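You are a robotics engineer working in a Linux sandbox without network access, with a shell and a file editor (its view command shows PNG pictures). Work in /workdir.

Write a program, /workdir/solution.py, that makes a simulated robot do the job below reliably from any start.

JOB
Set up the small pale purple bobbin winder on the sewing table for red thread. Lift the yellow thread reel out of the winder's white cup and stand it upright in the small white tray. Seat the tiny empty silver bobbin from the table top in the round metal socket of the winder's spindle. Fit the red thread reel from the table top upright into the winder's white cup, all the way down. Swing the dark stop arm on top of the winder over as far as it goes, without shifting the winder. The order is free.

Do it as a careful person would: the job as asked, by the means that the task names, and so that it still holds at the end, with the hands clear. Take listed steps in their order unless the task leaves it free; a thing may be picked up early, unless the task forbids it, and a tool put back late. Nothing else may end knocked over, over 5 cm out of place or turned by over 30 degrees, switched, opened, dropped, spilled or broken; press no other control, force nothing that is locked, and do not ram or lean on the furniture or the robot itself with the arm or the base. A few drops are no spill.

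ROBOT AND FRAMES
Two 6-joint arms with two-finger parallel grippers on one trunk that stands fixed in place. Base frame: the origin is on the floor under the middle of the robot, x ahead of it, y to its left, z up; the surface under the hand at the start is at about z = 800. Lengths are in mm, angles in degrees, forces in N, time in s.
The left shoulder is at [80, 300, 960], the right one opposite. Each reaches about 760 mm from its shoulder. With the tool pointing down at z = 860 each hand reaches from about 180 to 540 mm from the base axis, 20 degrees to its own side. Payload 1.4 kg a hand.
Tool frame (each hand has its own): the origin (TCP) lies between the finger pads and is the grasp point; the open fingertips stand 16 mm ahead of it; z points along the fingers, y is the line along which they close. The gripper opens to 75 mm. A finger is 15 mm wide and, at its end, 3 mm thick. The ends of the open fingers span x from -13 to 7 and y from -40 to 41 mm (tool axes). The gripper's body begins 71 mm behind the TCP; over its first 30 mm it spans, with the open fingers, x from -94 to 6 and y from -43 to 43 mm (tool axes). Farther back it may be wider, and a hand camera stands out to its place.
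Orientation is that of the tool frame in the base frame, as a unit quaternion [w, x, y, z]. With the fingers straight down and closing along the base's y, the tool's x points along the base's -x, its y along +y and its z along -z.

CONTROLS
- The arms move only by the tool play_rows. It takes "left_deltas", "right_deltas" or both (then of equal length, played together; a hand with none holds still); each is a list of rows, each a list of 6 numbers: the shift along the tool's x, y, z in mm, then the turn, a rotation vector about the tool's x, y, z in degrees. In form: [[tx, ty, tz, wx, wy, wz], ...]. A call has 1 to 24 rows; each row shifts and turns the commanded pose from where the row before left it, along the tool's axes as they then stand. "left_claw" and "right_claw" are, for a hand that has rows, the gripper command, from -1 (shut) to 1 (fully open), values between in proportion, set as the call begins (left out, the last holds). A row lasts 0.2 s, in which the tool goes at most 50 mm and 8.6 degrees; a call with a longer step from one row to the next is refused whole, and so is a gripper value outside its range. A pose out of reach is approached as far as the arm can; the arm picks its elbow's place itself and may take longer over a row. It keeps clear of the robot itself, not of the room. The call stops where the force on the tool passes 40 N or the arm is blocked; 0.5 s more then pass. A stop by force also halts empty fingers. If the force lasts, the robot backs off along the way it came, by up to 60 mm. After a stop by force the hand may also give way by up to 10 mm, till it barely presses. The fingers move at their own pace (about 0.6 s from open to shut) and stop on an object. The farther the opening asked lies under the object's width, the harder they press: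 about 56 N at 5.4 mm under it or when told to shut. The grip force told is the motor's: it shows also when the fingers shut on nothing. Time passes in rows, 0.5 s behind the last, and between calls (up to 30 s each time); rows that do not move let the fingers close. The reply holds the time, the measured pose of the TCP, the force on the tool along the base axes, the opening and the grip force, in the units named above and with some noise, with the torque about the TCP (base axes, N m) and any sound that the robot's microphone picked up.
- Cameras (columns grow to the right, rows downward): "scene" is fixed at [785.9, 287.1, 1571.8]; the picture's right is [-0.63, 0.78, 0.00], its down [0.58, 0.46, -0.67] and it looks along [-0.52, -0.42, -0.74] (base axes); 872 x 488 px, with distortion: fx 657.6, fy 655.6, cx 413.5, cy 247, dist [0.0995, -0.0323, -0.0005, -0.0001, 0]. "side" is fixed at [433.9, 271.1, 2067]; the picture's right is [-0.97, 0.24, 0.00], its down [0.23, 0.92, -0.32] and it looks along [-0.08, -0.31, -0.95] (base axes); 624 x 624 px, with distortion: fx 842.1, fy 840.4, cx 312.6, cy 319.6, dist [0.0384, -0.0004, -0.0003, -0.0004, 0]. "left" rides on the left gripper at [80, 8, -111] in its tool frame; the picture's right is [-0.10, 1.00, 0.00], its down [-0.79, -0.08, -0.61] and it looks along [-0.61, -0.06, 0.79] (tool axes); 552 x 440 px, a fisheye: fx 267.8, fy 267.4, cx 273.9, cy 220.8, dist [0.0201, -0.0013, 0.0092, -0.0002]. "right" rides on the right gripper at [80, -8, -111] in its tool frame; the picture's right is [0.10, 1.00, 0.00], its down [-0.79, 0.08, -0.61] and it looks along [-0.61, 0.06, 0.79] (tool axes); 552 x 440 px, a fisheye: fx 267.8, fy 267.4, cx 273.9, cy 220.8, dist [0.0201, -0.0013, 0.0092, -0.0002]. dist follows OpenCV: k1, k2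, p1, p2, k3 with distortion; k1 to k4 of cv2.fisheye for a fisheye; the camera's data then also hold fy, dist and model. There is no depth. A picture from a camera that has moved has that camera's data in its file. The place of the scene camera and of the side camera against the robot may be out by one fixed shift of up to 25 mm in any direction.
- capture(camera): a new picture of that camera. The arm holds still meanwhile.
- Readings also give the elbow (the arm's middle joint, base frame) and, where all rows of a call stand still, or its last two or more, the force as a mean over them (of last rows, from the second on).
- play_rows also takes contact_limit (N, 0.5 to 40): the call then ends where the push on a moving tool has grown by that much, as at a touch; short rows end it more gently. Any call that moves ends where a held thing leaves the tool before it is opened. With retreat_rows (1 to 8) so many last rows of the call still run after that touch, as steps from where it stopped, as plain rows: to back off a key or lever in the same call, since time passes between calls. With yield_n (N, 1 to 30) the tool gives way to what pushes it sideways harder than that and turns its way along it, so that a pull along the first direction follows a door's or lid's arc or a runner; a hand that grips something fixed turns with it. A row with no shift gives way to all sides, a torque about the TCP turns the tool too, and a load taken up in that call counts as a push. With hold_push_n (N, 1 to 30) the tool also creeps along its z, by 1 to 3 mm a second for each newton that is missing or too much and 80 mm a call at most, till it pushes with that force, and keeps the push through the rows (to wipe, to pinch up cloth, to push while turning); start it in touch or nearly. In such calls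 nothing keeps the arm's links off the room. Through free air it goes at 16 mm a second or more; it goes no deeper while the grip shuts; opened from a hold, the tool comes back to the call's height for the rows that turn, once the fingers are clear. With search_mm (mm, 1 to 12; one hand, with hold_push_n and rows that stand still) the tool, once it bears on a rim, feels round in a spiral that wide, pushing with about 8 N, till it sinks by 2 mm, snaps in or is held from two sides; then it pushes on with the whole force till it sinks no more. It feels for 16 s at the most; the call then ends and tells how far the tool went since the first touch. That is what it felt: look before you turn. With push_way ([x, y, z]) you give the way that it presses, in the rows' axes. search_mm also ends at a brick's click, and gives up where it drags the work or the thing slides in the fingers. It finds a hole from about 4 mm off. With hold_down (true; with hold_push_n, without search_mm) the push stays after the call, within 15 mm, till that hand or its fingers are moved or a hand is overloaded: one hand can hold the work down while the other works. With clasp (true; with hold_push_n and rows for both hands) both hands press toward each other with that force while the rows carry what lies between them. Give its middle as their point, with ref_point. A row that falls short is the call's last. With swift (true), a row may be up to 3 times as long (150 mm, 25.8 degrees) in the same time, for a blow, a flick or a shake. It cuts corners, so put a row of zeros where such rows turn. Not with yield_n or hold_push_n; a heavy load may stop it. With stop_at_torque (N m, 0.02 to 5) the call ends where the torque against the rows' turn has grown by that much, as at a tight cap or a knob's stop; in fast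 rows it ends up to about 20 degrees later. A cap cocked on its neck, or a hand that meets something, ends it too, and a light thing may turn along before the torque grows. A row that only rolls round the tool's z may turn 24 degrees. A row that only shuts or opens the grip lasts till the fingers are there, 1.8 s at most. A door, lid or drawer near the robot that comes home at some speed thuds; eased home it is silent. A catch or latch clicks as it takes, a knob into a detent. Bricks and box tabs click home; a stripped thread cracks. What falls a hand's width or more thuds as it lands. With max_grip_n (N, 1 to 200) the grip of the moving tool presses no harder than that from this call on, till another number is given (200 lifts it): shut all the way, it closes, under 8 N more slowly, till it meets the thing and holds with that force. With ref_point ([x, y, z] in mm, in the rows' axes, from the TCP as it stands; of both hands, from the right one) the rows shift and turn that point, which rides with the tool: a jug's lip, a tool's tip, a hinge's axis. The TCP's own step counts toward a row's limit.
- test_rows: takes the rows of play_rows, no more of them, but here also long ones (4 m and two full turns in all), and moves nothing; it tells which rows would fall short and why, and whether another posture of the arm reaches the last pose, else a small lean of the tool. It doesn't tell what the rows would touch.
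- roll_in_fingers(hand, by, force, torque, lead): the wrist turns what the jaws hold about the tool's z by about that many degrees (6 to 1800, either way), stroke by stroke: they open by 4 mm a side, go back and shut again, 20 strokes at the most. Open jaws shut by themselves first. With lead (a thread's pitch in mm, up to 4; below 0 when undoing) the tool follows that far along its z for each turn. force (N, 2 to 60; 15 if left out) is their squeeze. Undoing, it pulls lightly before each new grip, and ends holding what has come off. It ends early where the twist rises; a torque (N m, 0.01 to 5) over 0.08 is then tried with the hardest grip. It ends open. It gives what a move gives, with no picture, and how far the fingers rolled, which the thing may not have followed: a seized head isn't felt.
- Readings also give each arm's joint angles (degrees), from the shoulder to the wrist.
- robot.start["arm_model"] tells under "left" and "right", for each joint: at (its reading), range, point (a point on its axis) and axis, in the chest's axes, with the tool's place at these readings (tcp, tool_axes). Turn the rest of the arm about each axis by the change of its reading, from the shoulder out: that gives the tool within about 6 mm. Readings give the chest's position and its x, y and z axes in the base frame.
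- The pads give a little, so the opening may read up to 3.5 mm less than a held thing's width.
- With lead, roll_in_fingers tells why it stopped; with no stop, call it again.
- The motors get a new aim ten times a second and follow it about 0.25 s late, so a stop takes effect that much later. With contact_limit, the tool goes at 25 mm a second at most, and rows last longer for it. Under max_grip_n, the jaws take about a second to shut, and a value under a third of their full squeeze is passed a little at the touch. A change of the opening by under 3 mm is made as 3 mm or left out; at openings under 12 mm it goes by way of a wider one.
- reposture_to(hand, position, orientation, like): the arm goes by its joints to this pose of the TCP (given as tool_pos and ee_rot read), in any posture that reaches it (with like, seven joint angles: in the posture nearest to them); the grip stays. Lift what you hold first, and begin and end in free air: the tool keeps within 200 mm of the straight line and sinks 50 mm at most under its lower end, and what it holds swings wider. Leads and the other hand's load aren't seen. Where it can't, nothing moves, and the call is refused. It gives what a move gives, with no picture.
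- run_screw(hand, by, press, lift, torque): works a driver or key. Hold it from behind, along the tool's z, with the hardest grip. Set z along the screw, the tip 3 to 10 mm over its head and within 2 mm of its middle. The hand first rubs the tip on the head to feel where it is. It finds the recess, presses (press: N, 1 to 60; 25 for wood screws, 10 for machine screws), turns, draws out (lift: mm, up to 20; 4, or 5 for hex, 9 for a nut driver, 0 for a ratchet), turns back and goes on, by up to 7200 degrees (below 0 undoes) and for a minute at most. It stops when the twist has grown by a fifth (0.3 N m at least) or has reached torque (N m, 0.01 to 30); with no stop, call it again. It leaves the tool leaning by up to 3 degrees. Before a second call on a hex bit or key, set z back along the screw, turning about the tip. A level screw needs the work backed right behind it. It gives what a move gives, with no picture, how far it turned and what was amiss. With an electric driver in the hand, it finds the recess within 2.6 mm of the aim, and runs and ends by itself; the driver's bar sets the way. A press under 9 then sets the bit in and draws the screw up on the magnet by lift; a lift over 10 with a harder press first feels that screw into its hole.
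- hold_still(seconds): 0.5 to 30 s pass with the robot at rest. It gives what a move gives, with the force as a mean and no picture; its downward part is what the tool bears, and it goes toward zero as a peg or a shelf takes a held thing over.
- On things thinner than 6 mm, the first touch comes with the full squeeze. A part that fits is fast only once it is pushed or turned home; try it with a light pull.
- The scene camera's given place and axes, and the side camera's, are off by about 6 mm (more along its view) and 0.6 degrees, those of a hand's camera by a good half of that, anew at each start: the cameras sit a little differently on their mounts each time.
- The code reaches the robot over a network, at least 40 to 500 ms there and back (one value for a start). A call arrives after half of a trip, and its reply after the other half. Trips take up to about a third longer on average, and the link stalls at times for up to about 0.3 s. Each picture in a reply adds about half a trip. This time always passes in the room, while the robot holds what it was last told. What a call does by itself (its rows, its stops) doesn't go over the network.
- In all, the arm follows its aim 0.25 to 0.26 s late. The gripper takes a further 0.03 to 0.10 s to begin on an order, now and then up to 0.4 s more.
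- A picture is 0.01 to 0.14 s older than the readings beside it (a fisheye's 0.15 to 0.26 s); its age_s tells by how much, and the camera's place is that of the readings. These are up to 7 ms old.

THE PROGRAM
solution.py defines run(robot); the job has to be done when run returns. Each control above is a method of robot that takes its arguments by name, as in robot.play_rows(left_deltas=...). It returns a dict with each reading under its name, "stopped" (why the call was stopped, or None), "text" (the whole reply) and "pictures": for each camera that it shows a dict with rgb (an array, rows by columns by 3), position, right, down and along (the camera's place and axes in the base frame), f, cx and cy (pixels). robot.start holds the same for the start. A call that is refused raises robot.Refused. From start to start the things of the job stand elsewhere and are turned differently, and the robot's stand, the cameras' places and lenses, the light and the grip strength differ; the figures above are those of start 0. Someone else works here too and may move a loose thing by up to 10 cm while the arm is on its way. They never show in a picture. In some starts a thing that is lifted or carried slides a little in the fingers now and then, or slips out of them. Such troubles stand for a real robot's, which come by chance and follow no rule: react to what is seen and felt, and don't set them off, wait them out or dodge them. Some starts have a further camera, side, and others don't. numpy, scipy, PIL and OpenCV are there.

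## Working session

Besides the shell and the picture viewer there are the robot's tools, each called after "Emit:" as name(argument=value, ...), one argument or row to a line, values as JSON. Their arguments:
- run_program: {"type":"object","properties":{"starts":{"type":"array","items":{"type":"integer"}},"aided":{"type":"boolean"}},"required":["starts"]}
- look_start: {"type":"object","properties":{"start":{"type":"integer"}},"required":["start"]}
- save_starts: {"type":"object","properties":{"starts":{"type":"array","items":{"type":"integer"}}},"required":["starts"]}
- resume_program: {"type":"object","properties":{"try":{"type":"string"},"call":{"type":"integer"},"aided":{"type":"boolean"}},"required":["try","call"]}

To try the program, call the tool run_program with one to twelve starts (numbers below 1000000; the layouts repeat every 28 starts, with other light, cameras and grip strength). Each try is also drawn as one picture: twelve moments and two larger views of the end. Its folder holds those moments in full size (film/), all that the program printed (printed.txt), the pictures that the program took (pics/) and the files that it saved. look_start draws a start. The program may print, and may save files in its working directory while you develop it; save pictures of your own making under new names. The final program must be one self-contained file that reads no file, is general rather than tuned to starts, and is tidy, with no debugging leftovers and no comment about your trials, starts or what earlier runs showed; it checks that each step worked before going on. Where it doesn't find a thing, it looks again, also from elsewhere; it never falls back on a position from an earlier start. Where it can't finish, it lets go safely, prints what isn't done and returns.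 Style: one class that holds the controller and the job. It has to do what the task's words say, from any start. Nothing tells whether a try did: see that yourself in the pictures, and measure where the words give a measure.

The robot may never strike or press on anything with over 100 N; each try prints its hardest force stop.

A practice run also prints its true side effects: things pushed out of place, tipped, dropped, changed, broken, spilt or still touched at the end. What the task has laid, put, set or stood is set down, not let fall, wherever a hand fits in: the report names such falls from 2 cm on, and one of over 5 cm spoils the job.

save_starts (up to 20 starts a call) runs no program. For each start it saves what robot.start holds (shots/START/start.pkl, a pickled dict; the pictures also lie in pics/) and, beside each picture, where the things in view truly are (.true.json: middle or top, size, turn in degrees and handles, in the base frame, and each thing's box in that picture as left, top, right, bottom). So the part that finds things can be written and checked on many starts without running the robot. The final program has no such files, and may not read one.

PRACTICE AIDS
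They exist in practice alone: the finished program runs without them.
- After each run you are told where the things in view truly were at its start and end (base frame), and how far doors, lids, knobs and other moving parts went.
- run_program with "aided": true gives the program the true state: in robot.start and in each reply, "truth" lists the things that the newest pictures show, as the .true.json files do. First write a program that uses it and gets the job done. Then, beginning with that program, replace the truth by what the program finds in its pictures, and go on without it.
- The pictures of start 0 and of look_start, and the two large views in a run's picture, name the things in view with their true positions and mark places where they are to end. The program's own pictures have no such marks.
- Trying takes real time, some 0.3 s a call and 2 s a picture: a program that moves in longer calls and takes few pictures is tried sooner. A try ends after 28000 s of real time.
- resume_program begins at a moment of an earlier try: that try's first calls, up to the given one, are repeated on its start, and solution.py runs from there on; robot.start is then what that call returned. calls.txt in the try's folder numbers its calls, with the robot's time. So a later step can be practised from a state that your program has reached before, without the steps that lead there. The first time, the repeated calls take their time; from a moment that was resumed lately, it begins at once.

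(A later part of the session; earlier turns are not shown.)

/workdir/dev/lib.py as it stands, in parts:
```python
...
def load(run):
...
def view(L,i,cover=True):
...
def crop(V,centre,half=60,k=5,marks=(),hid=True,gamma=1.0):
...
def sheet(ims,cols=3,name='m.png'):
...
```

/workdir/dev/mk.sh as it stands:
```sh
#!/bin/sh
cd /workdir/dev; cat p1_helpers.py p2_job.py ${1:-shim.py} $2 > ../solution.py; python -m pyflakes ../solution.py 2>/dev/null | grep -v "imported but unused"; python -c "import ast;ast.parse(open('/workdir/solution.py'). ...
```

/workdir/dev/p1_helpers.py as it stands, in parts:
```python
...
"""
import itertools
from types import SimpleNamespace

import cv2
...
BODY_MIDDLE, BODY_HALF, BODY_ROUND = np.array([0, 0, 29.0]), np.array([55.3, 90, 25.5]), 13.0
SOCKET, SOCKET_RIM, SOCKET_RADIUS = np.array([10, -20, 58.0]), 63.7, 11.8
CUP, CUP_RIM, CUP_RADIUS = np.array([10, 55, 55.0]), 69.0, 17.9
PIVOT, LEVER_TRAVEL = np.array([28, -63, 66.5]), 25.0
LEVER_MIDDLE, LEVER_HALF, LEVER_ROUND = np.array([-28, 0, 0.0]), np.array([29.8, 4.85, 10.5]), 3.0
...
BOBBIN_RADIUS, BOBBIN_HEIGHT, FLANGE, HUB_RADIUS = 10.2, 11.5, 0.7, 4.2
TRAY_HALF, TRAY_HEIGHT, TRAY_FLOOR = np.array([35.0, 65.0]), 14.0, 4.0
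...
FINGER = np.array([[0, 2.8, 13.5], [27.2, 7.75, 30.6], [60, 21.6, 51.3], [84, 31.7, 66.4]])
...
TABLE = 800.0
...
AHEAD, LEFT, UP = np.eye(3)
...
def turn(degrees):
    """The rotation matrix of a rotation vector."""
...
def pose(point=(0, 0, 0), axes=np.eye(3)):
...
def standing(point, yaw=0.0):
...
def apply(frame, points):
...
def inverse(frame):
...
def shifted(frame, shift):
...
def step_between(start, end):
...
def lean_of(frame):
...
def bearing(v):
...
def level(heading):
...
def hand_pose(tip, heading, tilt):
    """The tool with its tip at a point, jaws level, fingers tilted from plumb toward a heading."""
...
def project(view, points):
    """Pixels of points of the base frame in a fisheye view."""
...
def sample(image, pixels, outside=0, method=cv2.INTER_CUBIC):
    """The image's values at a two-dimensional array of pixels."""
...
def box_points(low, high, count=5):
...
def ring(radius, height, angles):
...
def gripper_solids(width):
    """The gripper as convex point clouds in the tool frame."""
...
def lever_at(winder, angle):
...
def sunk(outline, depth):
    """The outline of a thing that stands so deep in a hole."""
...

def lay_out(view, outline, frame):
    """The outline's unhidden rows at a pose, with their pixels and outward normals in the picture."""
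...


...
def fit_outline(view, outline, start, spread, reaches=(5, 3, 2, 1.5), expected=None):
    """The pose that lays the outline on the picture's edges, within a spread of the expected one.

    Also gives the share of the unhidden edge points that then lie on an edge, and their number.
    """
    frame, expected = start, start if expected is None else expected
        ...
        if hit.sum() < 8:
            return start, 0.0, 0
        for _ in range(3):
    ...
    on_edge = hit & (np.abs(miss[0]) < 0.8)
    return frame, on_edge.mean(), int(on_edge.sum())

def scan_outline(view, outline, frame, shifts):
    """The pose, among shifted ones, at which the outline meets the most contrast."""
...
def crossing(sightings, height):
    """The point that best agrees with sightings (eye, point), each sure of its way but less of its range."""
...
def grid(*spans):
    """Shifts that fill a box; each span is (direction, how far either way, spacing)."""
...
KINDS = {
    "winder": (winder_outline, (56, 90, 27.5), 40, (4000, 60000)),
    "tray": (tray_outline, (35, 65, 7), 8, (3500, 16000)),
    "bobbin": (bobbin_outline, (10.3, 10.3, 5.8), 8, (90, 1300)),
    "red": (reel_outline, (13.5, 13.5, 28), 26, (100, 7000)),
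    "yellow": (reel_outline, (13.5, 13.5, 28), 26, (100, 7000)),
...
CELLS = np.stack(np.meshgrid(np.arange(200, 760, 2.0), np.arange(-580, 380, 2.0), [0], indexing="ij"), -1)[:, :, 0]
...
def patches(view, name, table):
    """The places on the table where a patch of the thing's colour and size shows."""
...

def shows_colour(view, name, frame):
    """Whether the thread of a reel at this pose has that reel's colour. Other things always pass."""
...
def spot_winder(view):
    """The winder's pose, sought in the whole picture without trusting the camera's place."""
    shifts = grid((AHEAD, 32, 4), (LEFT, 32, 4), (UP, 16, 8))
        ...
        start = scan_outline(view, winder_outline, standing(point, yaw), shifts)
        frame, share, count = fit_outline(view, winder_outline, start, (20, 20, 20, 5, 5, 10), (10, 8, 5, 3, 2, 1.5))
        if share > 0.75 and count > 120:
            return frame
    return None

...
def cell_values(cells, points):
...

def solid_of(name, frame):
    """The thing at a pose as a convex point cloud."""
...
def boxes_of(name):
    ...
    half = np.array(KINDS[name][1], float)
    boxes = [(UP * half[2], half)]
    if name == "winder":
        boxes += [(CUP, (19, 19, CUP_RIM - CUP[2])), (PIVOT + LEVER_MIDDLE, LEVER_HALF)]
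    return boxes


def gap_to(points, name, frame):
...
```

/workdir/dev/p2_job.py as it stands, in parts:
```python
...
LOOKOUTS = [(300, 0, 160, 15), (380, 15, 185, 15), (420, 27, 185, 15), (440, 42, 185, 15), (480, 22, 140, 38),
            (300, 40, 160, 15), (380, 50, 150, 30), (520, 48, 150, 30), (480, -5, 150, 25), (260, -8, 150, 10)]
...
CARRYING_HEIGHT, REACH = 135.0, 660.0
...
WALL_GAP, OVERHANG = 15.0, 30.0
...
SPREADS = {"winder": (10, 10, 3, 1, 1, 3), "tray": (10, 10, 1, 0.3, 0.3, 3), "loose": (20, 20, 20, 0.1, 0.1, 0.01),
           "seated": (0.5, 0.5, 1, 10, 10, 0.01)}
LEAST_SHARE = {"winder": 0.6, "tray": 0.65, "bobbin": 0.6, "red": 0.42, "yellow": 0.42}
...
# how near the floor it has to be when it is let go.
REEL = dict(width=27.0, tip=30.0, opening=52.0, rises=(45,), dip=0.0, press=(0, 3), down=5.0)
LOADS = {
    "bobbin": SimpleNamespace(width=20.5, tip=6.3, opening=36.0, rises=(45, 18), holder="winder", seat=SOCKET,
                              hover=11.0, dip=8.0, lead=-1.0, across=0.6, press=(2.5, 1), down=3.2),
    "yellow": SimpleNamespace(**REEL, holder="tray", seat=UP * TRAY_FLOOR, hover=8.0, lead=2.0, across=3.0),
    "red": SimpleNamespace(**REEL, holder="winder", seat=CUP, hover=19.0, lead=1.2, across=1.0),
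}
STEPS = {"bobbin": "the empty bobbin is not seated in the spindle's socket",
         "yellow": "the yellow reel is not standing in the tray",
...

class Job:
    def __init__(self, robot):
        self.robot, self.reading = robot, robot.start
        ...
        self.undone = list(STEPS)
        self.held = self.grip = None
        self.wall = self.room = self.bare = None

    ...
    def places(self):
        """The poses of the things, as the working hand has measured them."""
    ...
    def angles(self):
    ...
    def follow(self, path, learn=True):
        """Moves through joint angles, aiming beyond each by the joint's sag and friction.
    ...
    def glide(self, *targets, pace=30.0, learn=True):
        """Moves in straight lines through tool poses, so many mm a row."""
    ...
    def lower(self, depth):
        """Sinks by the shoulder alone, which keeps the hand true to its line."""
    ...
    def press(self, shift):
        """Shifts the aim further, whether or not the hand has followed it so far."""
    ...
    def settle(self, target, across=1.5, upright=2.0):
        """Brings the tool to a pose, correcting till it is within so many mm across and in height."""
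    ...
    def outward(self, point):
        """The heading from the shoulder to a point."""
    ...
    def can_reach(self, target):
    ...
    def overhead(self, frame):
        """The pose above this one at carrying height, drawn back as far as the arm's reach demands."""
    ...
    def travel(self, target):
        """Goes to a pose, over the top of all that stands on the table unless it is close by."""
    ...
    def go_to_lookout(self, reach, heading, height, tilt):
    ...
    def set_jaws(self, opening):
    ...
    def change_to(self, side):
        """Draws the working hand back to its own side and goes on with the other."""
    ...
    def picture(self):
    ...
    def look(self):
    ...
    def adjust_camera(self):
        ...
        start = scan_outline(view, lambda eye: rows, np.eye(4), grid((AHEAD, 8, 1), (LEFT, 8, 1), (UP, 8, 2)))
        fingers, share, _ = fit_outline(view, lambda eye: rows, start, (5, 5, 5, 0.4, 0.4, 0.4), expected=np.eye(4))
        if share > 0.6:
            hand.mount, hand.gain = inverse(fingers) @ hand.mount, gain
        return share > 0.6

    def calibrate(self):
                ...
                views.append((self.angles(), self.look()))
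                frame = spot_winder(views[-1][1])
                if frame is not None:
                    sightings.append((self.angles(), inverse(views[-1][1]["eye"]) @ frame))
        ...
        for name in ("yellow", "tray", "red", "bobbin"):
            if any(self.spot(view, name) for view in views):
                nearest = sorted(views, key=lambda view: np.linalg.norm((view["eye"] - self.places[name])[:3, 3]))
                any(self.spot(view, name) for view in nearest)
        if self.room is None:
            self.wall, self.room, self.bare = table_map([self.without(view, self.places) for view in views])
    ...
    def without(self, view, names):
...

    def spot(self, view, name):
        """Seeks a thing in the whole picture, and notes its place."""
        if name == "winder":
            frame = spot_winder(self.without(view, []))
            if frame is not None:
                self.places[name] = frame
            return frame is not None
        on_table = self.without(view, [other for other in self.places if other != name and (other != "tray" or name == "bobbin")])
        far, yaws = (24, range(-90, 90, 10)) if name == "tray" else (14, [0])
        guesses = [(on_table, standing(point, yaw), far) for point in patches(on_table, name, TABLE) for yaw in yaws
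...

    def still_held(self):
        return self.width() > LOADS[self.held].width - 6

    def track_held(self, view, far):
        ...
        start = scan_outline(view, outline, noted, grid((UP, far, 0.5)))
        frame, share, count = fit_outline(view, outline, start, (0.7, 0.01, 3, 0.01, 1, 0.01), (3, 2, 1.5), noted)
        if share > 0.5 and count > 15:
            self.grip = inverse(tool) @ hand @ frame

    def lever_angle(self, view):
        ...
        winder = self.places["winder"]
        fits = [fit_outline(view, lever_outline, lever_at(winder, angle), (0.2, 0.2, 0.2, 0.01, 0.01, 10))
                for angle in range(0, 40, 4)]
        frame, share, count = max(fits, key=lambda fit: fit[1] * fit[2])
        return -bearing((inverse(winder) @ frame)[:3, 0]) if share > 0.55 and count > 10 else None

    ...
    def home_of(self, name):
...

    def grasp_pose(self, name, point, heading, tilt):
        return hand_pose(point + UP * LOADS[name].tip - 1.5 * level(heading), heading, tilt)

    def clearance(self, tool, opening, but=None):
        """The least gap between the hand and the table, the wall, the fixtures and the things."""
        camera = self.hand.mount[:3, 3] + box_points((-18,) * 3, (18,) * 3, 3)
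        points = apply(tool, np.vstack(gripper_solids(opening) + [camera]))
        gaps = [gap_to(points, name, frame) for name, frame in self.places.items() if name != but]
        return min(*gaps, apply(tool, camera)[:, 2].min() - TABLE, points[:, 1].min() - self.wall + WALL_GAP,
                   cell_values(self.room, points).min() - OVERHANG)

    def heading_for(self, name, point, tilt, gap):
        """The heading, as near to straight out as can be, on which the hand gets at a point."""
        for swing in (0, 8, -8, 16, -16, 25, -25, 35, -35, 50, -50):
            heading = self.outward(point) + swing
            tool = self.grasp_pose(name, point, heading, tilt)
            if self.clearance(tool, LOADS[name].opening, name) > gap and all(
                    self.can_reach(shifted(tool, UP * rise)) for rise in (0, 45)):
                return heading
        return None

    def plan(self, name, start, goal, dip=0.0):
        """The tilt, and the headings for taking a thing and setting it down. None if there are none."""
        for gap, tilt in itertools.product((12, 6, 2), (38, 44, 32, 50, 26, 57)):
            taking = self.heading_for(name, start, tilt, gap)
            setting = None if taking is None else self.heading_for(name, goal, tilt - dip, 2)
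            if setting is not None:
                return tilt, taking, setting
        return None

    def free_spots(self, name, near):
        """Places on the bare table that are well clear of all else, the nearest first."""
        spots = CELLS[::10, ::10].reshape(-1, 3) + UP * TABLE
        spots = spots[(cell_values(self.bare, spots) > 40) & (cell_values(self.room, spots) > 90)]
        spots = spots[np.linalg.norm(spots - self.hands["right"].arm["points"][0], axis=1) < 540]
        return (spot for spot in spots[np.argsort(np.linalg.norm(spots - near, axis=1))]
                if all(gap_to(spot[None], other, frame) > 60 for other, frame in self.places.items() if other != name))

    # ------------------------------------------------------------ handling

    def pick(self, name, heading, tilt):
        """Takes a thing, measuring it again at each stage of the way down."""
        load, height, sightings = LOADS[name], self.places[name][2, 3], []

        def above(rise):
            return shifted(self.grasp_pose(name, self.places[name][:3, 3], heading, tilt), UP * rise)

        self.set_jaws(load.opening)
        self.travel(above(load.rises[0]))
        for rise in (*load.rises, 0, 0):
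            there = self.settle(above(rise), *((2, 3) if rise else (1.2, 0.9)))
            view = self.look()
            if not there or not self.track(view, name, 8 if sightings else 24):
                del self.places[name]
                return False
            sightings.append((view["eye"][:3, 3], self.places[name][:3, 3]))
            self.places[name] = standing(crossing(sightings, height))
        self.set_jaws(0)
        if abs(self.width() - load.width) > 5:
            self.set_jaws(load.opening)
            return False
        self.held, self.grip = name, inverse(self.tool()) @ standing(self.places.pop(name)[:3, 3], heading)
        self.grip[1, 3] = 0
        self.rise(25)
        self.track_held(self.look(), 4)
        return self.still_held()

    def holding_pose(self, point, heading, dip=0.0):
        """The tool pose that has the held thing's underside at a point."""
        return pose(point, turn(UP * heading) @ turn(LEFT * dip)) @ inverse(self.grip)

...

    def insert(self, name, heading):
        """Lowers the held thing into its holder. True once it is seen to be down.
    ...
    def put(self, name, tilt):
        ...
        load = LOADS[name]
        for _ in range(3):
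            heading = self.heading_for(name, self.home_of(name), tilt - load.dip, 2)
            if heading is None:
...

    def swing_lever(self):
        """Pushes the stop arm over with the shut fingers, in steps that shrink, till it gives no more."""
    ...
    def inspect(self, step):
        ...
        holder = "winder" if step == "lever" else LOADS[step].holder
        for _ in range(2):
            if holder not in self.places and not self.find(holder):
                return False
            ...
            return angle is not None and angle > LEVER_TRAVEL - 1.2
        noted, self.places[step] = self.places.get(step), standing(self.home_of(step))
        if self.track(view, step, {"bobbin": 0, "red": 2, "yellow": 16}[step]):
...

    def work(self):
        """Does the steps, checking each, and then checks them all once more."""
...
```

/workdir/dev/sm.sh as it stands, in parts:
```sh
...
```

View /workdir/dev/m.png

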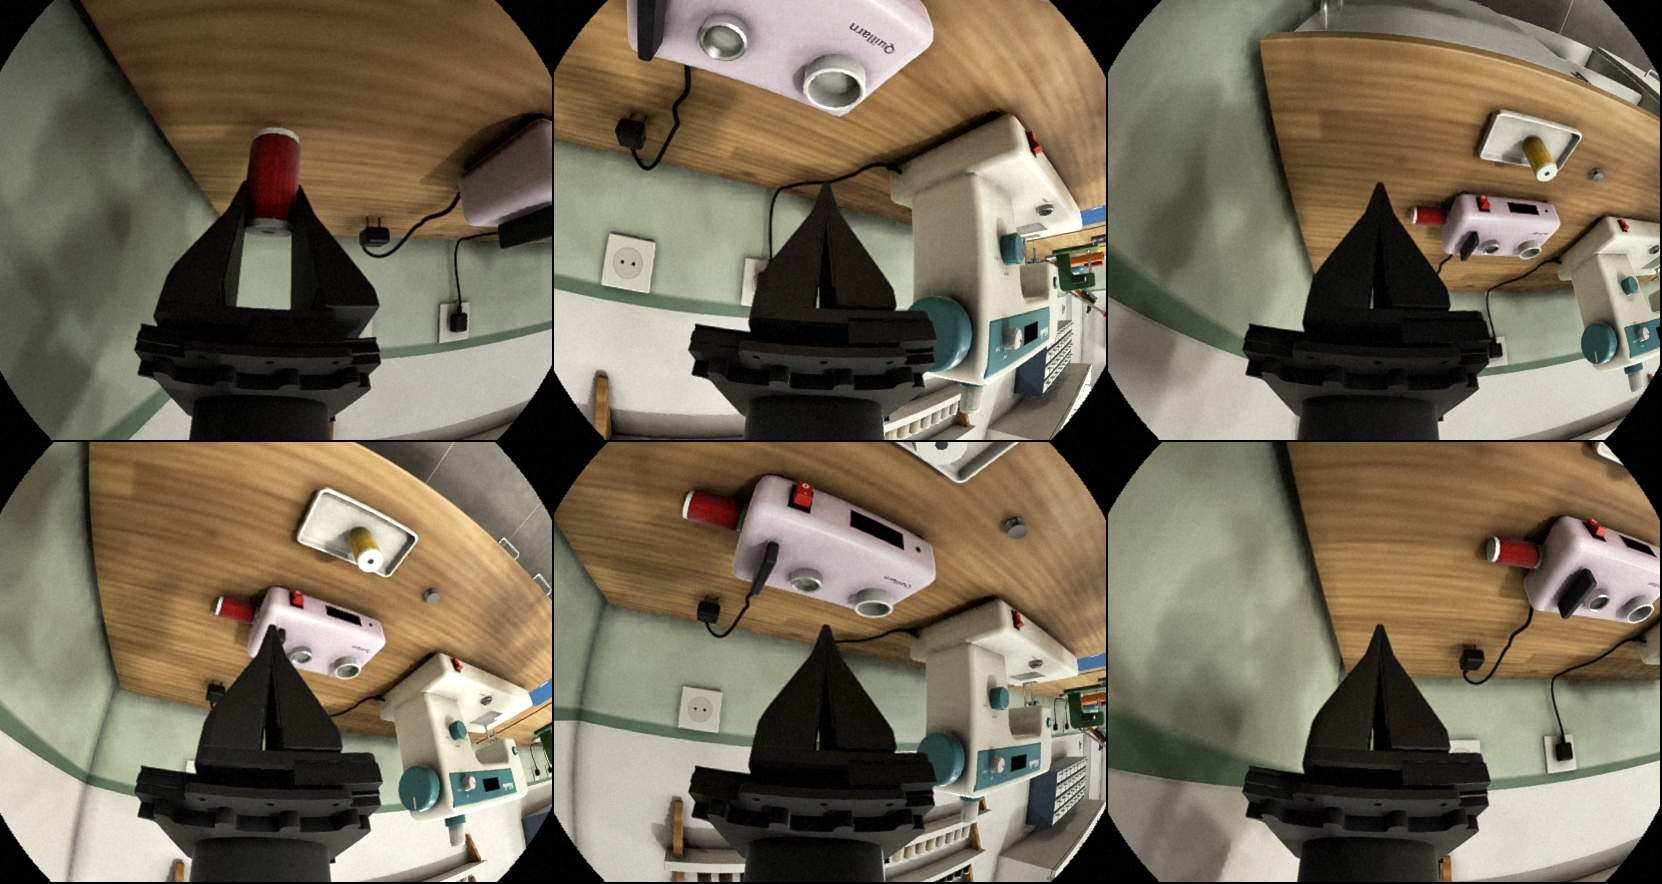

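```bash
cd /workdir/dev; grep -B3 "< inspect bobbin" ../runs/018_start29/say.txt | grep -E "track bobbin|< insp" | sed -E 's/ +/ /g' | cut -c1-130; cat > w6.py <<'E'
from lib import *
import re
rows=[]
for d in sorted(glob.glob('/workdir/runs/01[5678]_start*')):
    L=None
    lines=open(d+'/say.txt').read().split('\n')
    for a,b in zip(lines,lines[1:]):
        if '< inspect bobbin' in b and 'track bobbin' in a:
            i=int(re.search(r' v(\d+) ',a)[1]); L=L or pickle.load(open(d+'/log.pkl','rb'))
            V,T,l=view(L,i); w=L['log'][min(i+1,len(L['log'])-1)]['places']['winder']
            W,sh,n=fit_outline(V,winder_outline,w,SPREADS['winder'])
            rows.append(dict(run=d.split('/')[-1],i=i,V=V,W=W,said='True' in b))
pickle.dump(rows,open('insp.pkl','wb'))
print(len(rows),[(r['run'],r['i']) for r in rows if not r['said']])
sel=[r for r in rows if not r['said']]+[r for r in rows if r['run']=='018_start29' and r['said']]+[r for r in rows if r['said']][::6]
sheet([crop(r['V'],apply(r['W'],SOCKET+UP*6),32,4,hid=False) for r in sel[:18]],6)
E
python w6.py
```

```text
[65 v18 t84] track bobbin True [ 591.1 -105. 858.5] [-0.3 -0.1 -1.1] (0.61, 22) lean 1 
[65 v18 t84] < inspect bobbin True
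[228 v66 t266] track bobbin True [ 591.1 -105.8 858.6] [-0.2 -0.2 -1.1] (0.61, 22) lean 3 
[228 v66 t266] < inspect bobbin True
[342 v105 t407] track bobbin False [ 591.6 -106.3 859.8] [0. 0. 0.] (0.5, 18) lean 0 
[342 v105 t407] < inspect bobbin False
[401 v120 t468] track bobbin True [ 591.1 -105. 859.7] [-0. 0.2 -0.4] (0.97, 35) lean 3 
[401 v120 t468] < inspect bobbin True
[509 v157 t602] track bobbin True [ 591.9 -106.5 859.5] [-0.1 0.2 -0.4] (0.92, 33) lean 2 
[509 v157 t602] < inspect bobbin True
72 [('016_start14', 7), ('016_start15', 7), ('017_start24', 7), ('017_start3002', 7), ('018_start29', 105), ('018_start7', 18)]
```

View /workdir/dev/m.png

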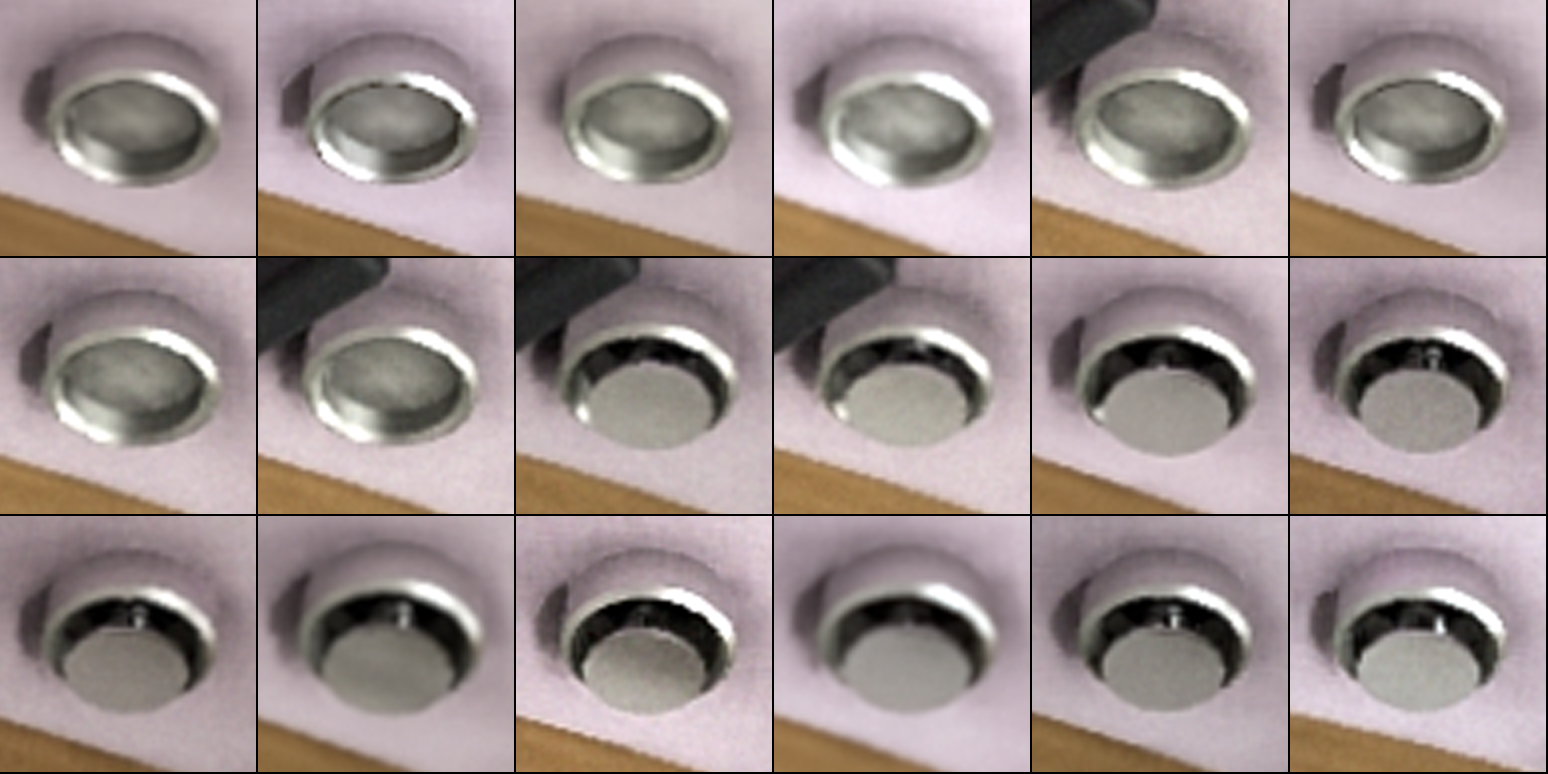

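```bash
cd /workdir/dev; cat > w7.py <<'E'
from lib import *
rows=pickle.load(open('insp.pkl','rb'))
def feat(V,W):
    facing=np.radians(bearing(apply(inverse(W),V['eye'][:3,3])-SOCKET))
    ang=facing+np.linspace(-.9,.9,12)
    def b(p): return np.median(sample(V['rgb'],project(V,apply(W,p+[*SOCKET[:2],0]))[None]).mean(-1))
    return b(ring(9.0,SOCKET_RIM,ang))/b(ring(5,SOCKET[2]+BOBBIN_HEIGHT,np.arange(12)*.52))
e=[];f=[]
for r in rows:
    empty=not r['said'] or (r['run']=='018_start29' and r['i']<100)
    (e if empty else f).append(feat(r['V'],r['W']))
print(np.sort(e),np.sort(f)[[0,20,40,-5,-4,-3,-2,-1]])
E
python w7.py; grep -h -B1 "< inspect bobbin True" ../runs/01[567]*/say.txt | grep track | sed -E 's/.*\(([0-9.]+), .*lean ([0-9]+).*/\1 \2/' | sort -n | head -5 | tr '\n' ';'
```

```text
[0.94 0.95 0.96 0.97 0.98 0.98 1.01 1.02] [0.05 0.09 0.14 0.23 0.23 0.24 0.26 0.99]
0.64 6;0.81 3;0.81 3;0.86 1;0.86 2;
```

```bash
cd /workdir/dev; cat >> w7.py <<'E'
print([(r['run'],r['i'],round(feat(r['V'],r['W']),2)) for r in rows if r['said'] and feat(r['V'],r['W'])>.5])
E
python w7.py | tail -1; grep -B1 "< inspect bobbin True" ../runs/01[567]*/say.txt | grep track | grep "0.64" | cut -c1-150
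```

```text
[('017_start29', 14, np.float32(0.99)), ('018_start29', 18, np.float32(0.95)), ('018_start29', 66, np.float32(0.97))]
../runs/017_start29/say.txt-[60 v14 t64] track bobbin True [ 592.9 -106.5  861.2] [ 0.2 -0.1  1.1] (0.64, 23) lean 6 
```

```bash
cd /workdir/dev; ./sm.sh 017_start29 | grep -E "bobbin|me " | sed -n '8,40p' | grep -v -E "tray|yellow" | cut -c1-130 | head -24; cat > w8.py <<'E'
from lib import *
L=load('017_start29'); ims=[]
for i in (11,12,13,14,15,16):
    V,T,l=view(L,i); ims.append(crop(V,apply(l['places']['winder'],SOCKET+UP*8),45,3,hid=False))
sheet(ims,6)
E
python w8.py
```

```text
[43 v11 t47] held bobbin w 18.2 [-0.4 -0.2 -1.9] (0.77, 37) tip [-1.3 0. 6.9]
[43 v11 t47] track winder True [582.6 -85.9 801.7] [0.8 -0.7 1.7] (0.9, 169) me [0.3 0.2 33.4]
[51 v12 t55] track winder True [583.1 -86.6 802.6] [0.6 -0.6 1. ] (0.89, 167) me [-0.6 -0.2 9. ]
[54 v13 t57] track winder True [582.2 -86.3 801.5] [-0.9 0.3 -1.1] (0.92, 166) me [0.2 -0.1 3. ]
[57 v13 t62] < put bobbin True
[60 v14 t64] track bobbin True [592.9 -106.5 861.2] [0.2 -0.1 1.1] (0.64, 23) lean 6 
[60 v14 t64] < inspect bobbin True
[113 v27 t123] track winder True [581.3 -85.2 803.2] [-1.2 1. 0.9] (0.84, 87) me [4.6 -1.2 49.8]
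[125 v28 t135] track winder True [581.9 -84.8 802.7] [0.6 0.4 -0.4] (0.87, 101) me [-0.4 -0.1 19.6]
[128 v29 t137] track winder True [581.9 -85.1 802.1] [0. -0.3 -0.7] (0.76, 92) me [-1.9 -1. 2.6]
[170 v41 t177] track bobbin True [592.5 -105.8 860.2] [0. 0.3 0.3] (0.89, 32) lean 2 
[170 v41 t177] < inspect bobbin True
```

View /workdir/dev/m.png

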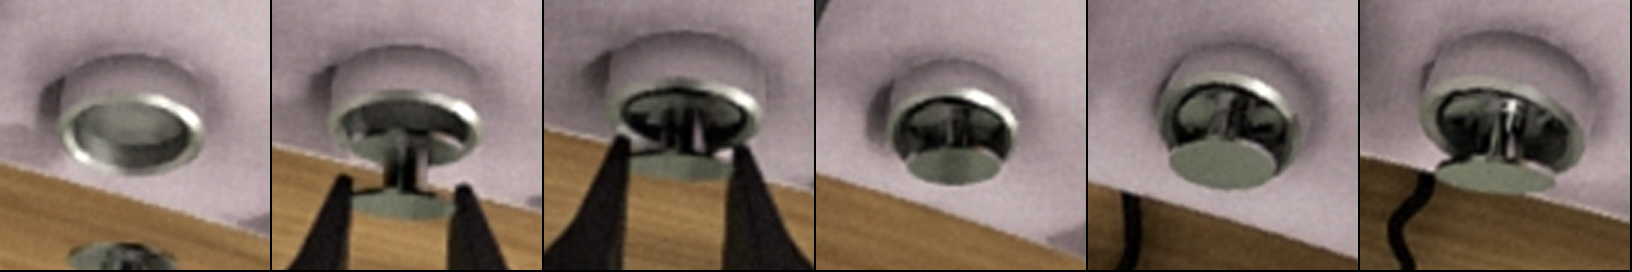

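```bash
cd /workdir/dev; cp p1_helpers.py p1_v018.py; cp p2_job.py p2_v018.py
python - <<'E'
s=open('p1_helpers.py').read()
def rep(a,b):
    global s
    assert s.count(a)==1,(s.count(a),a)
    s=s.replace(a,b)
rep('''def shows_colour(view''','''def socket_shades(view, winder):
    """The brightness just inside the socket's near rim, and where a seated bobbin's top would lie.

    Both are given against that of the winder's top. A bobbin casts the first into deep shade.
    """
    near = np.radians(bearing(apply(inverse(winder), view["eye"][:3, 3]) - SOCKET)) + np.linspace(-0.9, 0.9, 12)
    rings = ring(9, SOCKET_RIM, near), ring(5, SOCKET[2] + BOBBIN_HEIGHT, np.arange(12) / 2), ring(26, BODY_TOP, near)
    pixels = project(view, apply(winder, np.stack(rings) + SOCKET * [1, 1, 0]))
    gap, face, top = np.median(sample(view["rgb"], pixels).mean(-1), axis=1)
    return gap / top, face / top


def shows_colour(view''')
rep('''SOCKET, SOCKET_RIM,''','''BODY_TOP = BODY_MIDDLE[2] + BODY_HALF[2]
SOCKET, SOCKET_RIM,''')
rep('''    """The winder's pose, sought in the whole picture without trusting the camera's place."""''','''    """The winder's fit, sought in the whole picture without trusting the camera's place."""''')
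rep('''        frame, share, count = fit_outline(view, winder_outline, start, (20, 20, 20, 5, 5, 10), (10, 8, 5, 3, 2, 1.5))
        if share > 0.75 and count > 120:
            return frame
    return None''','''        fit = fit_outline(view, winder_outline, start, (20, 20, 20, 5, 5, 10), (10, 8, 5, 3, 2, 1.5))
        if fit.share > 0.75 and fit.count > 120:
            return fit
    return NO_FIT''')
rep('''def lay_out(view''','''# A pose, the share of the unhidden edge points that lie on an edge there, and their number.
Fit = namedtuple("Fit", "frame share count")
NO_FIT = Fit(None, 0.0, 0)


def best_of(fits):
    return max(fits, key=lambda fit: fit.share * fit.count, default=NO_FIT)


def lay_out(view''')
rep('''    """The pose that lays the outline on the picture's edges, within a spread of the expected one.

    Also gives the share of the unhidden edge points that then lie on an edge, and their number.
    """''','''    """The fit that lays the outline on the picture's edges, within a spread of the expected pose."""''')
rep('''            return start, 0.0, 0''','''            return NO_FIT''')
rep('''    return frame, on_edge.mean(), int(on_edge.sum())''','''    return Fit(frame, on_edge.mean(), int(on_edge.sum()))''')
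rep('''import itertools
''','''import itertools
from collections import namedtuple
''')
rep('''    boxes = [(UP * half[2], half)]
    if name == "winder":
        boxes += [(CUP, (19, 19, CUP_RIM - CUP[2])), (PIVOT + LEVER_MIDDLE, LEVER_HALF)]
    return boxes
''','''    if name == "winder":
        return [(UP * half[2], half), (CUP, (19, 19, CUP_RIM - CUP[2])), (PIVOT + LEVER_MIDDLE, LEVER_HALF)]
    if name == "tray":
        return [(np.zeros(3), (*TRAY_HALF, TRAY_FLOOR))] + [
            (UP * half[2] + way * (half - 1.5), np.where(way, 1.5, half)) for way in (AHEAD, -AHEAD, LEFT, -LEFT)]
    return [(UP * half[2], half)]
''')
rep('''def solid_of(name, frame):''','''def height_of(name):
    return 2 * KINDS[name][1][2]


def middle_of(name, frame):
    return apply(frame, UP * height_of(name) / 2)


def lying(name, point, yaw):
    """The pose of a round thing that lies on its side over a point. Its own x points down."""
    axes = turn(UP * yaw) @ turn(LEFT * 90)
    return pose(point + UP * KINDS[name][1][0] - axes[:, 2] * height_of(name) / 2, axes)


def is_fallen(frame):
    return lean_of(frame) > 45


def solid_of(name, frame):''')
s=s.replace('(reel_outline, (13.5, 13.5, 28), 26,','(reel_outline, (14.3, 14.3, 28), 22,')
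open('p1_helpers.py','w').write(s)

s=open('p2_job.py').read()
def block(a,b,new):
    global s
    i=s.index(a); j=s.index(b,i); s=s[:i]+new+s[j:]
rep('''           "seated": (0.5, 0.5, 1, 10, 10, 0.01)}''','''           "seated": (0.5, 0.5, 1, 10, 10, 0.01), "fallen": (20, 20, 20, 2, 2, 10)}''')
rep('''STEPS = {''','''# A fallen thing is taken with the fingers at the first of these angles to its axis, and stood down with
# the hand at a tilt that leaves it a small lean. The other angles only serve to lay it elsewhere.
SIDE_ANGLES, RIGHTING_TILT = (55, 128, 110, 90, 72), 45.0
# A way to hold a thing: the tool's pose in the thing's frame, the width there, and the opening.
Grasp = namedtuple("Grasp", "tool width opening")
STEPS = {''')
rep('''class Job:
''','''def upright_grasp(name, tilt):
    load = LOADS[name]
    return Grasp(hand_pose((-1.5, 0, load.tip), 0, tilt), load.width, load.opening)


def side_grasps(name):
    """The grasps of a thing on its side: across it at each of the angles, and by its ends."""
    width, height = LOADS[name].width, height_of(name)
    tips = [(4.5 - FINGER[0, 2] * max(0, level(angle)[0]), 0, height / 2 - 3) for angle in SIDE_ANGLES]
    by_ends = pose((-12, 3, height / 2), np.c_[LEFT, UP, AHEAD])
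    return [Grasp(hand_pose(tip, 0, angle), width, width + 15) for tip, angle in zip(tips, SIDE_ANGLES)] + [
        Grasp(by_ends, height, height + 18)]


class Job:
''')
rep('''        self.held = self.grip = None
''','''        self.held = self.grasp = self.grip = None
''')
rep('''        fingers, share, _ = fit_outline(view, lambda eye: rows, start, (5, 5, 5, 0.4, 0.4, 0.4), expected=np.eye(4))
        if share > 0.6:
            hand.mount, hand.gain = inverse(fingers) @ hand.mount, gain
        return share > 0.6''','''        fit = fit_outline(view, lambda eye: rows, start, (5, 5, 5, 0.4, 0.4, 0.4), expected=np.eye(4))
        if fit.share > 0.6:
            hand.mount, hand.gain = inverse(fit.frame) @ hand.mount, gain
        return fit.share > 0.6''')
rep('''                frame = spot_winder(views[-1][1])
''','''                frame = spot_winder(views[-1][1]).frame
''')
block('''            if any(self.spot(view, name) for view in views):''','''        if self.room is None:''','''            self.note(name, best_of(self.spot(view, name) for view in views))
''')
block('    def spot(self','    def still_held','''    def guesses(self, view, name):
        """Poses near which a thing may be, each with the view to try it in and how far to seek round it.

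        A load may stand or lie on the table, in the tray or on the winder.
        """
        if name in ("red", "yellow"):
            yield view, standing(apply(self.places["winder"], CUP)), 4
        shoulders = np.array([hand.arm["points"][0] for hand in self.hands.values()])
        for base, height in ((None, 0), ("tray", TRAY_FLOOR), ("winder", BODY_TOP)):
            if base is not None and not (name in LOADS and base in self.places):
                continue
            where = self.without(view, set(self.places) - {name, base})
            for point in patches(where, name, TABLE + height):
                if np.hypot(*(shoulders - point).T[:2]).min() > REACH or base and (
                        gap_to(point[None], base, self.places[base]) > 12):
                    continue
                if name == "tray":
                    yield from ((where, standing(point, yaw), 24) for yaw in range(-90, 90, 10))
                else:
                    yield where, standing(point), 14
                    yield from ((where, lying(name, point, yaw), 12) for yaw in range(0, 180, 15))

    def spot(self, view, name):
        """The best fit of a thing anywhere in the picture."""
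        view, fits = self.without(view, []), []
        if name == "winder":
            return spot_winder(view)
        for where, guess, far in self.guesses(view, name):
            outline = sunk(KINDS[name][0], self.depth_of(name, guess))
            start = scan_outline(where, outline, guess, grid((AHEAD, far, 2), (LEFT, far, 2)))
            turning = 10 if name == "tray" or is_fallen(guess) else 0.01
            fit = fit_outline(where, outline, start, (20, 20, 0.5, 0.1, 0.1, turning))
            if fit.share > LEAST_SHARE[name] and fit.count >= 30 and shows_colour(where, name, fit.frame) and not (
                    name == "bobbin" and self.depth_of(name, fit.frame)):
                fits.append(fit)
        return best_of(fits)

    def note(self, name, fit):
        if fit.count:
            self.places[name] = standing(fit.frame[:3, 3], bearing(fit.frame[:3, 0])) if lean_of(
                fit.frame) < 45 else fit.frame
        return fit.count > 0

    def find(self, name):
        """Looks for a thing from where the hand is, then from one lookout after the other till it is sure."""
        if name != "winder":
            self.places.pop(name, None)
        best = self.spot(self.look(), name)
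        for lookout in LOOKOUTS:
            if best.share < LEAST_SHARE[name] + 0.2 and self.go_to_lookout(*lookout):
                best = best_of([best, self.spot(self.look(), name)])
        return self.note(name, best)

    def track(self, view, name, far=10):
        """Measures a thing anew near its noted place. False if it is not there."""
        noted, view = self.places[name], self.without(view, [])
        depth = self.depth_of(name, noted)
        outline = sunk(KINDS[name][0], depth)
        state = "fallen" if is_fallen(noted) else "seated" if name == "bobbin" and depth > 0 else "loose"
        start = scan_outline(view, outline, noted, grid((AHEAD, far, 1), (LEFT, far, 1)))
        fit = fit_outline(view, outline, start, SPREADS.get(name, SPREADS[state]), expected=noted)
        if fit.share < LEAST_SHARE[name] or fit.count < 20 or not shows_colour(view, name, fit.frame):
            return False
        self.places[name] = fit.frame
        return True

''')
rep('LOADS[self.held].width - 6','self.grasp.width - 6')
rep('''        frame, share, count = fit_outline(view, outline, start, (0.7, 0.01, 3, 0.01, 1, 0.01), (3, 2, 1.5), noted)
        if share > 0.5 and count > 15:
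            self.grip = inverse(tool) @ hand @ frame''','''        fit = fit_outline(view, outline, start, (0.7, 0.01, 3, 0.01, 1, 0.01), (3, 2, 1.5), noted)
        if fit.share > 0.5 and fit.count > 15:
            self.grip = inverse(tool) @ hand @ fit.frame''')
rep('''        fits = [fit_outline(view, lever_outline, lever_at(winder, angle), (0.2, 0.2, 0.2, 0.01, 0.01, 10))
                for angle in range(0, 40, 4)]
        frame, share, count = max(fits, key=lambda fit: fit[1] * fit[2])
        return -bearing((inverse(winder) @ frame)[:3, 0]) if share > 0.55 and count > 10 else None''','''        fit = best_of(fit_outline(view, lever_outline, lever_at(winder, angle), (0.2, 0.2, 0.2, 0.01, 0.01, 10))
                      for angle in range(0, 40, 4))
        return -bearing((inverse(winder) @ fit.frame)[:3, 0]) if fit.share > 0.55 and fit.count > 10 else None''')
block('    def grasp_pose(','    def free_spots','''    def clearance(self, tool, opening, but=None):
        """The least gap between the hand and the wall, the fixtures and the things, or its body and the table."""
        camera = self.hand.mount[:3, 3] + box_points((-18,) * 3, (18,) * 3, 3)
        local = np.vstack(gripper_solids(opening) + [camera])
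        points = apply(tool, local)
        gaps = [gap_to(points, name, frame) for name, frame in self.places.items() if name != but]
        return min(*gaps, points[local[:, 2] < -40, 2].min() - TABLE, points[:, 1].min() - self.wall + WALL_GAP,
                   cell_values(self.room, points).min() - OVERHANG)

    def gets_at(self, name, frame, grasp, gap):
        """Whether the hand reaches a thing at this pose with this grasp, and keeps a gap to all else."""
        tool = frame @ grasp.tool
        return (apply(tool, np.vstack(gripper_solids(grasp.opening)))[:, 2].min() > solid_of(name, frame)[:, 2].min()
                and self.clearance(tool, grasp.opening, name) > gap
                and all(self.can_reach(shifted(tool, UP * rise)) for rise in (0, 45)))

    def facing(self, name, point, grasp, gap, dip=0.0):
        """The thing upright on a point, turned so that the hand gets at it from as near behind as can be."""
        frames = (pose(point, turn(UP * (self.outward(point) + swing)) @ turn(LEFT * dip))
                  for swing in (0, 8, -8, 16, -16, 25, -25, 35, -35, 50, -50))
        return next((frame for frame in frames if self.gets_at(name, frame, grasp, gap)), None)

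    def rolled(self, name, frame, grasp, gap):
        """The lying thing, with its frame flipped and rolled so that the hand gets at it."""
        flips = np.eye(4), pose(UP * height_of(name), turn(AHEAD * 180))
        frames = (frame @ flip @ pose(axes=turn(UP * roll))
                  for roll in (0, 12, -12, 22, -22, 38, -38) for flip in flips)
        return next((frame for frame in frames if self.gets_at(name, frame, grasp, gap)), None)

    def plan(self, name, goal, dip=0.0):
        """The frame of a standing thing and the grasp by which it can be brought to a goal, or None."""
        for gap, tilt in itertools.product((12, 6, 2), (38, 44, 32, 50, 26, 57)):
            grasp = upright_grasp(name, tilt)
            frame = self.facing(name, self.places[name][:3, 3], grasp, gap)
            if frame is not None and self.facing(name, goal, grasp, 2, dip) is not None:
                return frame, grasp
        return None

''')
block('    def free_spots','    def insert(','''    def free_spots(self, name, near):
        """Some places on the bare table that are well clear of all else, the nearest first."""
        spots = CELLS[::10, ::10].reshape(-1, 3) + UP * TABLE
        spots = spots[(cell_values(self.bare, spots) > 50) & (cell_values(self.room, spots) > 90)]
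        spots = spots[np.linalg.norm(spots - self.hands["right"].arm["points"][0], axis=1) < 540]
        others = [(other, frame) for other, frame in self.places.items() if other != name]
        return list(itertools.islice((spot for spot in spots[np.argsort(np.linalg.norm(spots - near, axis=1))]
                                      if all(gap_to(spot[None], *other) > 60 for other in others)), 0, 60, 3))

    def resting_place(self, name, grasp, near):
        """Where a thing in this grasp can be set on the table: upright if the grasp allows it, or else
        lying so that it can be stood up from there. None if there is no such place."""
        angle, righting = 180 - lean_of(grasp.tool), side_grasps(name)[0]
        if angle < 60:
            frames = (self.facing(name, spot, grasp, 4, max(0, angle - RIGHTING_TILT))
                      for spot in self.free_spots(name, near))
        else:
            near = self.hand.arm["points"][0] + 300 * AHEAD
            laid = (lying(name, spot, yaw) for spot in self.free_spots(name, near) for yaw in range(0, 180, 30))
            frames = (self.rolled(name, frame, grasp, 8) for frame in laid
                      if self.rolled(name, frame, righting, 15) is not None)
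        return next((frame for frame in frames if frame is not None), None)

    # ------------------------------------------------------------ handling

    def pick(self, name, frame, grasp):
        """Takes a thing, measuring it again at each stage of the way down."""
        self.places[name], rises, sightings = frame, LOADS[name].rises, []

        def above(rise):
            return shifted(self.places[name] @ grasp.tool, UP * rise)

        self.set_jaws(grasp.opening)
        self.travel(above(rises[0]))
        for rise in (*rises, 0, 0):
            there = self.settle(above(rise), *((2, 3) if rise else (1.2, 0.9)))
            view = self.look()
            if not there or not self.track(view, name, 8 if sightings else 24):
                del self.places[name]
                return False
            sightings.append((view["eye"][:3, 3], self.places[name][:3, 3]))
            axes = (self.places[name] if is_fallen(frame) else frame)[:3, :3]
            self.places[name] = pose(crossing(sightings, frame[2, 3]), axes)
        self.set_jaws(0)
        taken = self.places.pop(name)
        if abs(self.width() - grasp.width) > 5:
            self.set_jaws(grasp.opening)
            return False
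        self.held, self.grasp, self.grip = name, grasp, inverse(self.tool()) @ taken
        self.grip[1, 3] -= middle_of(name, self.grip)[1]
        self.rise(25)
        return self.still_held()

    def release(self):
        """Takes the push off the held thing, lets go of it and lifts the hand clear."""
        self.held = None
        self.follow([self.angles()], learn=False)
        self.set_jaws(self.grasp.width + 10)
        self.rise(45)

''')
block('    def insert(','    def swing_lever','''    def insert(self, name, frame):
        """Lowers the held thing into its holder, turned as in the frame. True once it is seen to be down.

        The bobbin goes in with its far edge first, and is slid outward till the socket's wall stops it.
        """
        load, way = LOADS[name], level(bearing(frame[:3, 0]))

        def above(rise):
            return pose(self.home_of(name) + UP * rise + load.lead * way, frame[:3, :3]) @ inverse(self.grip)

        def measure(far=0):
            view = self.look()
            if far:
                self.track_held(view, far)
            return self.still_held() and self.track(view, load.holder, 12)

        if not (self.travel(above(load.hover + 22)) and measure(8)):
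            return False
        for _ in range(4):
            self.settle(above(load.hover), load.across, 1.5)
            if not measure():
                return False
            if np.hypot(*step_between(self.tool(), above(load.hover))[:2]) < load.across + 0.2:
                break
        self.lower(load.hover + 3)
        for slack in (0, 1, 1, 1):
            if not measure():
                return False
            if (self.tool() @ self.grip)[2, 3] < self.home_of(name)[2] + load.down + slack:
                return True
            self.press(load.press[0] * way - load.press[1] * UP)
        return False

    def put(self, name):
        """Sets the held thing in its holder, which is sought anew after each failure."""
        load = LOADS[name]
        self.track_held(self.look(), 4)
        for _ in range(3):
            frame = self.facing(name, self.home_of(name), self.grasp, 2, load.dip)
            if frame is None:
                return False
            if self.insert(name, frame):
                self.release()
                self.places[name] = standing(self.home_of(name))
                return True
            self.glide(self.overhead(self.tool()), pace=10)
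            if not (self.still_held() and (self.track(self.look(), load.holder) or self.find(load.holder))):
                return False
        return False

    def free_hand(self):
        """Sets what the hand may still hold on a free spot of the table."""
        name = self.held
        frame = self.resting_place(name, self.grasp, self.tool()[:3, 3]) if name and self.still_held() else None
        if frame is not None:
            self.travel(shifted(frame @ inverse(self.grip), UP * 30))
            if self.still_held():
                self.settle(shifted(frame @ inverse(self.grip), UP * 8), 3, 2)
                self.lower(15)
                self.release()
                self.places[name] = frame if is_fallen(frame) else standing(frame[:3, 3])
        if name and not self.still_held():
            self.held = None

    def move_out(self, name):
        """Brings a thing to the open table, and a fallen one a stage nearer to standing. False if it can't."""
        noted = self.places[name]
        if is_fallen(noted):
            grasps, turned = side_grasps(name), lambda grasp, gap: self.rolled(name, noted, grasp, gap)
        else:
            grasps = [upright_grasp(name, tilt) for tilt in (38, 44, 32, 50)]
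            turned = lambda grasp, gap: self.facing(name, noted[:3, 3], grasp, gap)
        for gap, grasp in itertools.product((6, 1), grasps):
            frame = turned(grasp, gap)
            if frame is not None and self.resting_place(name, grasp, noted[:3, 3]) is not None:
                self.pick(name, frame, grasp)
                self.free_hand()
                return True
        return False

    def fetch(self, name):
        """Has the left hand bring a thing to where the right hand gets at it. False if it can't."""
        self.change_to("left")
        tried = ("winder" in self.places or self.calibrate()) and self.find(name) and self.move_out(name)
        self.change_to("right")
        self.places.pop(name, None)
        return tried

    def tamp(self):
        """Strokes a bobbin that hangs on the socket's rim down into it, with the shut fingers."""
        heading = self.outward(self.home_of("bobbin"))

        def above(rise):
            return hand_pose(self.home_of("bobbin") + UP * (BOBBIN_HEIGHT + rise) - 4 * level(heading), heading, 36)

        self.set_jaws(0)
        if self.travel(above(25)) and self.track(self.look(), "winder") and self.settle(above(8)):
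            self.lower(10)
            for way in (0, 120, 240):
                self.press(3 * level(heading + way))
        self.rise(45)

    def carry(self, name):
        """Brings a thing to its holder. One that has fallen over or is out of reach is first moved."""
        load = LOADS[name]
        for _ in range(8):
            if self.held or not all(thing in self.places or self.find(thing) for thing in (load.holder, name)):
                return
            if name == "bobbin" and self.depth_of(name, self.places[name]):
                self.tamp()
                return
            fallen = is_fallen(self.places[name])
            plan = None if fallen else self.plan(name, self.home_of(name), load.dip)
            if plan is None:
                if not (fallen and self.move_out(name) or self.fetch(name)):
                    return
            elif self.pick(name, *plan) and self.put(name):
                return
            self.free_hand()

''')
block('''        noted, self.places[step] = self.places.get(step)''','    def work(','''        self.places[step] = standing(self.home_of(step))
        if step == "bobbin":
            gap, face = socket_shades(view, self.places["winder"])
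            if gap < 0.4:
                return gap < face / 2 and self.track(view, step, 0) and self.is_home(step)
        elif self.track(view, step, 16 if step == "yellow" else 2):
            return self.is_home(step)
        del self.places[step]
        return False

''')
rep('press=(0, 3), down=5.0','press=(0, 3), down=4.5')
rep('press=(2.5, 1), down=3.2','press=(2.5, 1), down=2.2')
rep('''        for _ in range(3):
            for step in list(self.undone):''','''        for _ in range(2):
            for step in list(self.undone):''')
open('p2_job.py','w').write(s)
E
cat > w9.py <<'E'
from lib import *
import time
rows=pickle.load(open('insp.pkl','rb'))
S=np.array([socket_shades(r['V'],r['W']) for r in rows]); e=np.array([not r['said'] or (r['run']=='018_start29' and r['i']<100) for r in rows])
print('empty',S[e].T); print('full gap',np.sort(S[~e][:,0])[-5:],'face',np.sort(S[~e][:,1])[:4])
class R: start=pickle.load(open('/workdir/shots/0/start.pkl','rb'))
print(R.start['arm_model']['right']['range'])
L=load('018_start29'); j=Job(R); j.hand=j.hands['right']; j.hand.arm=L['hands']['right']['arm']; j.hand.mount=L['hands']['right']['mount']; j.room,j.wall,j.bare=L['room'],L['wall'],L['bare']
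j.places.update(L['log'][32]['places']); print(list(j.places))
for i in range(32,43):
    V,T,l=view(L,i); t=time.time(); f=j.spot(V,'red')
    print(i, None if not f.count else (middle_of('red',f.frame),round(lean_of(f.frame)),round(bearing(f.frame[:3,2]))), round(f.share,2),f.count,round(time.time()-t,1))
E
python -m pyflakes p2_job.py | grep -v "undefined name" ; python w9.py
```

```text
empty [[0.6  0.62 0.64 0.63 0.67 1.2  0.89 0.63]
 [0.57 0.6  0.65 0.65 0.68 1.17 0.88 0.62]]
full gap [0.3  0.34 0.34 0.36 0.44] face [0.37 0.61 0.65 0.67]
[[-148.0, 173.0], [-88.0, 118.0], [0.0, 0.0], [2.0, 175.0], [-88.0, 88.0], [2.0, 178.0], [-118.0, 118.0]]
['winder', 'tray', 'bobbin', 'yellow']
32 None 0.0 0 0.2
33 (array([ 576.15, -207.29,  814.23]), 90, 96) 0.63 31 0.3
34 (array([ 581.7 , -205.33,  814.2 ]), 90, 90) 0.71 36 0.3
35 (array([ 582.5 , -204.5 ,  814.23]), 90, 91) 0.73 32 0.3
36 (array([ 523.77, -169.95,  868.8 ]), 90, 88) 0.45 33 0.3
37 (array([ 585.22, -204.32,  813.94]), 90, 91) 0.74 40 0.3
38 (array([ 577.57, -202.32,  814.31]), 90, 89) 0.91 40 0.2
39 None 0.0 0 0.3
40 (array([567.6 , 206.82, 814.23]), 90, 74) 0.43 32 0.2
41 (array([ 582.38, -209.07,  814.19]), 90, 89) 0.8 39 0.2
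42 None 0.0 0 0.3
python3.13: No module named pyflakes
```

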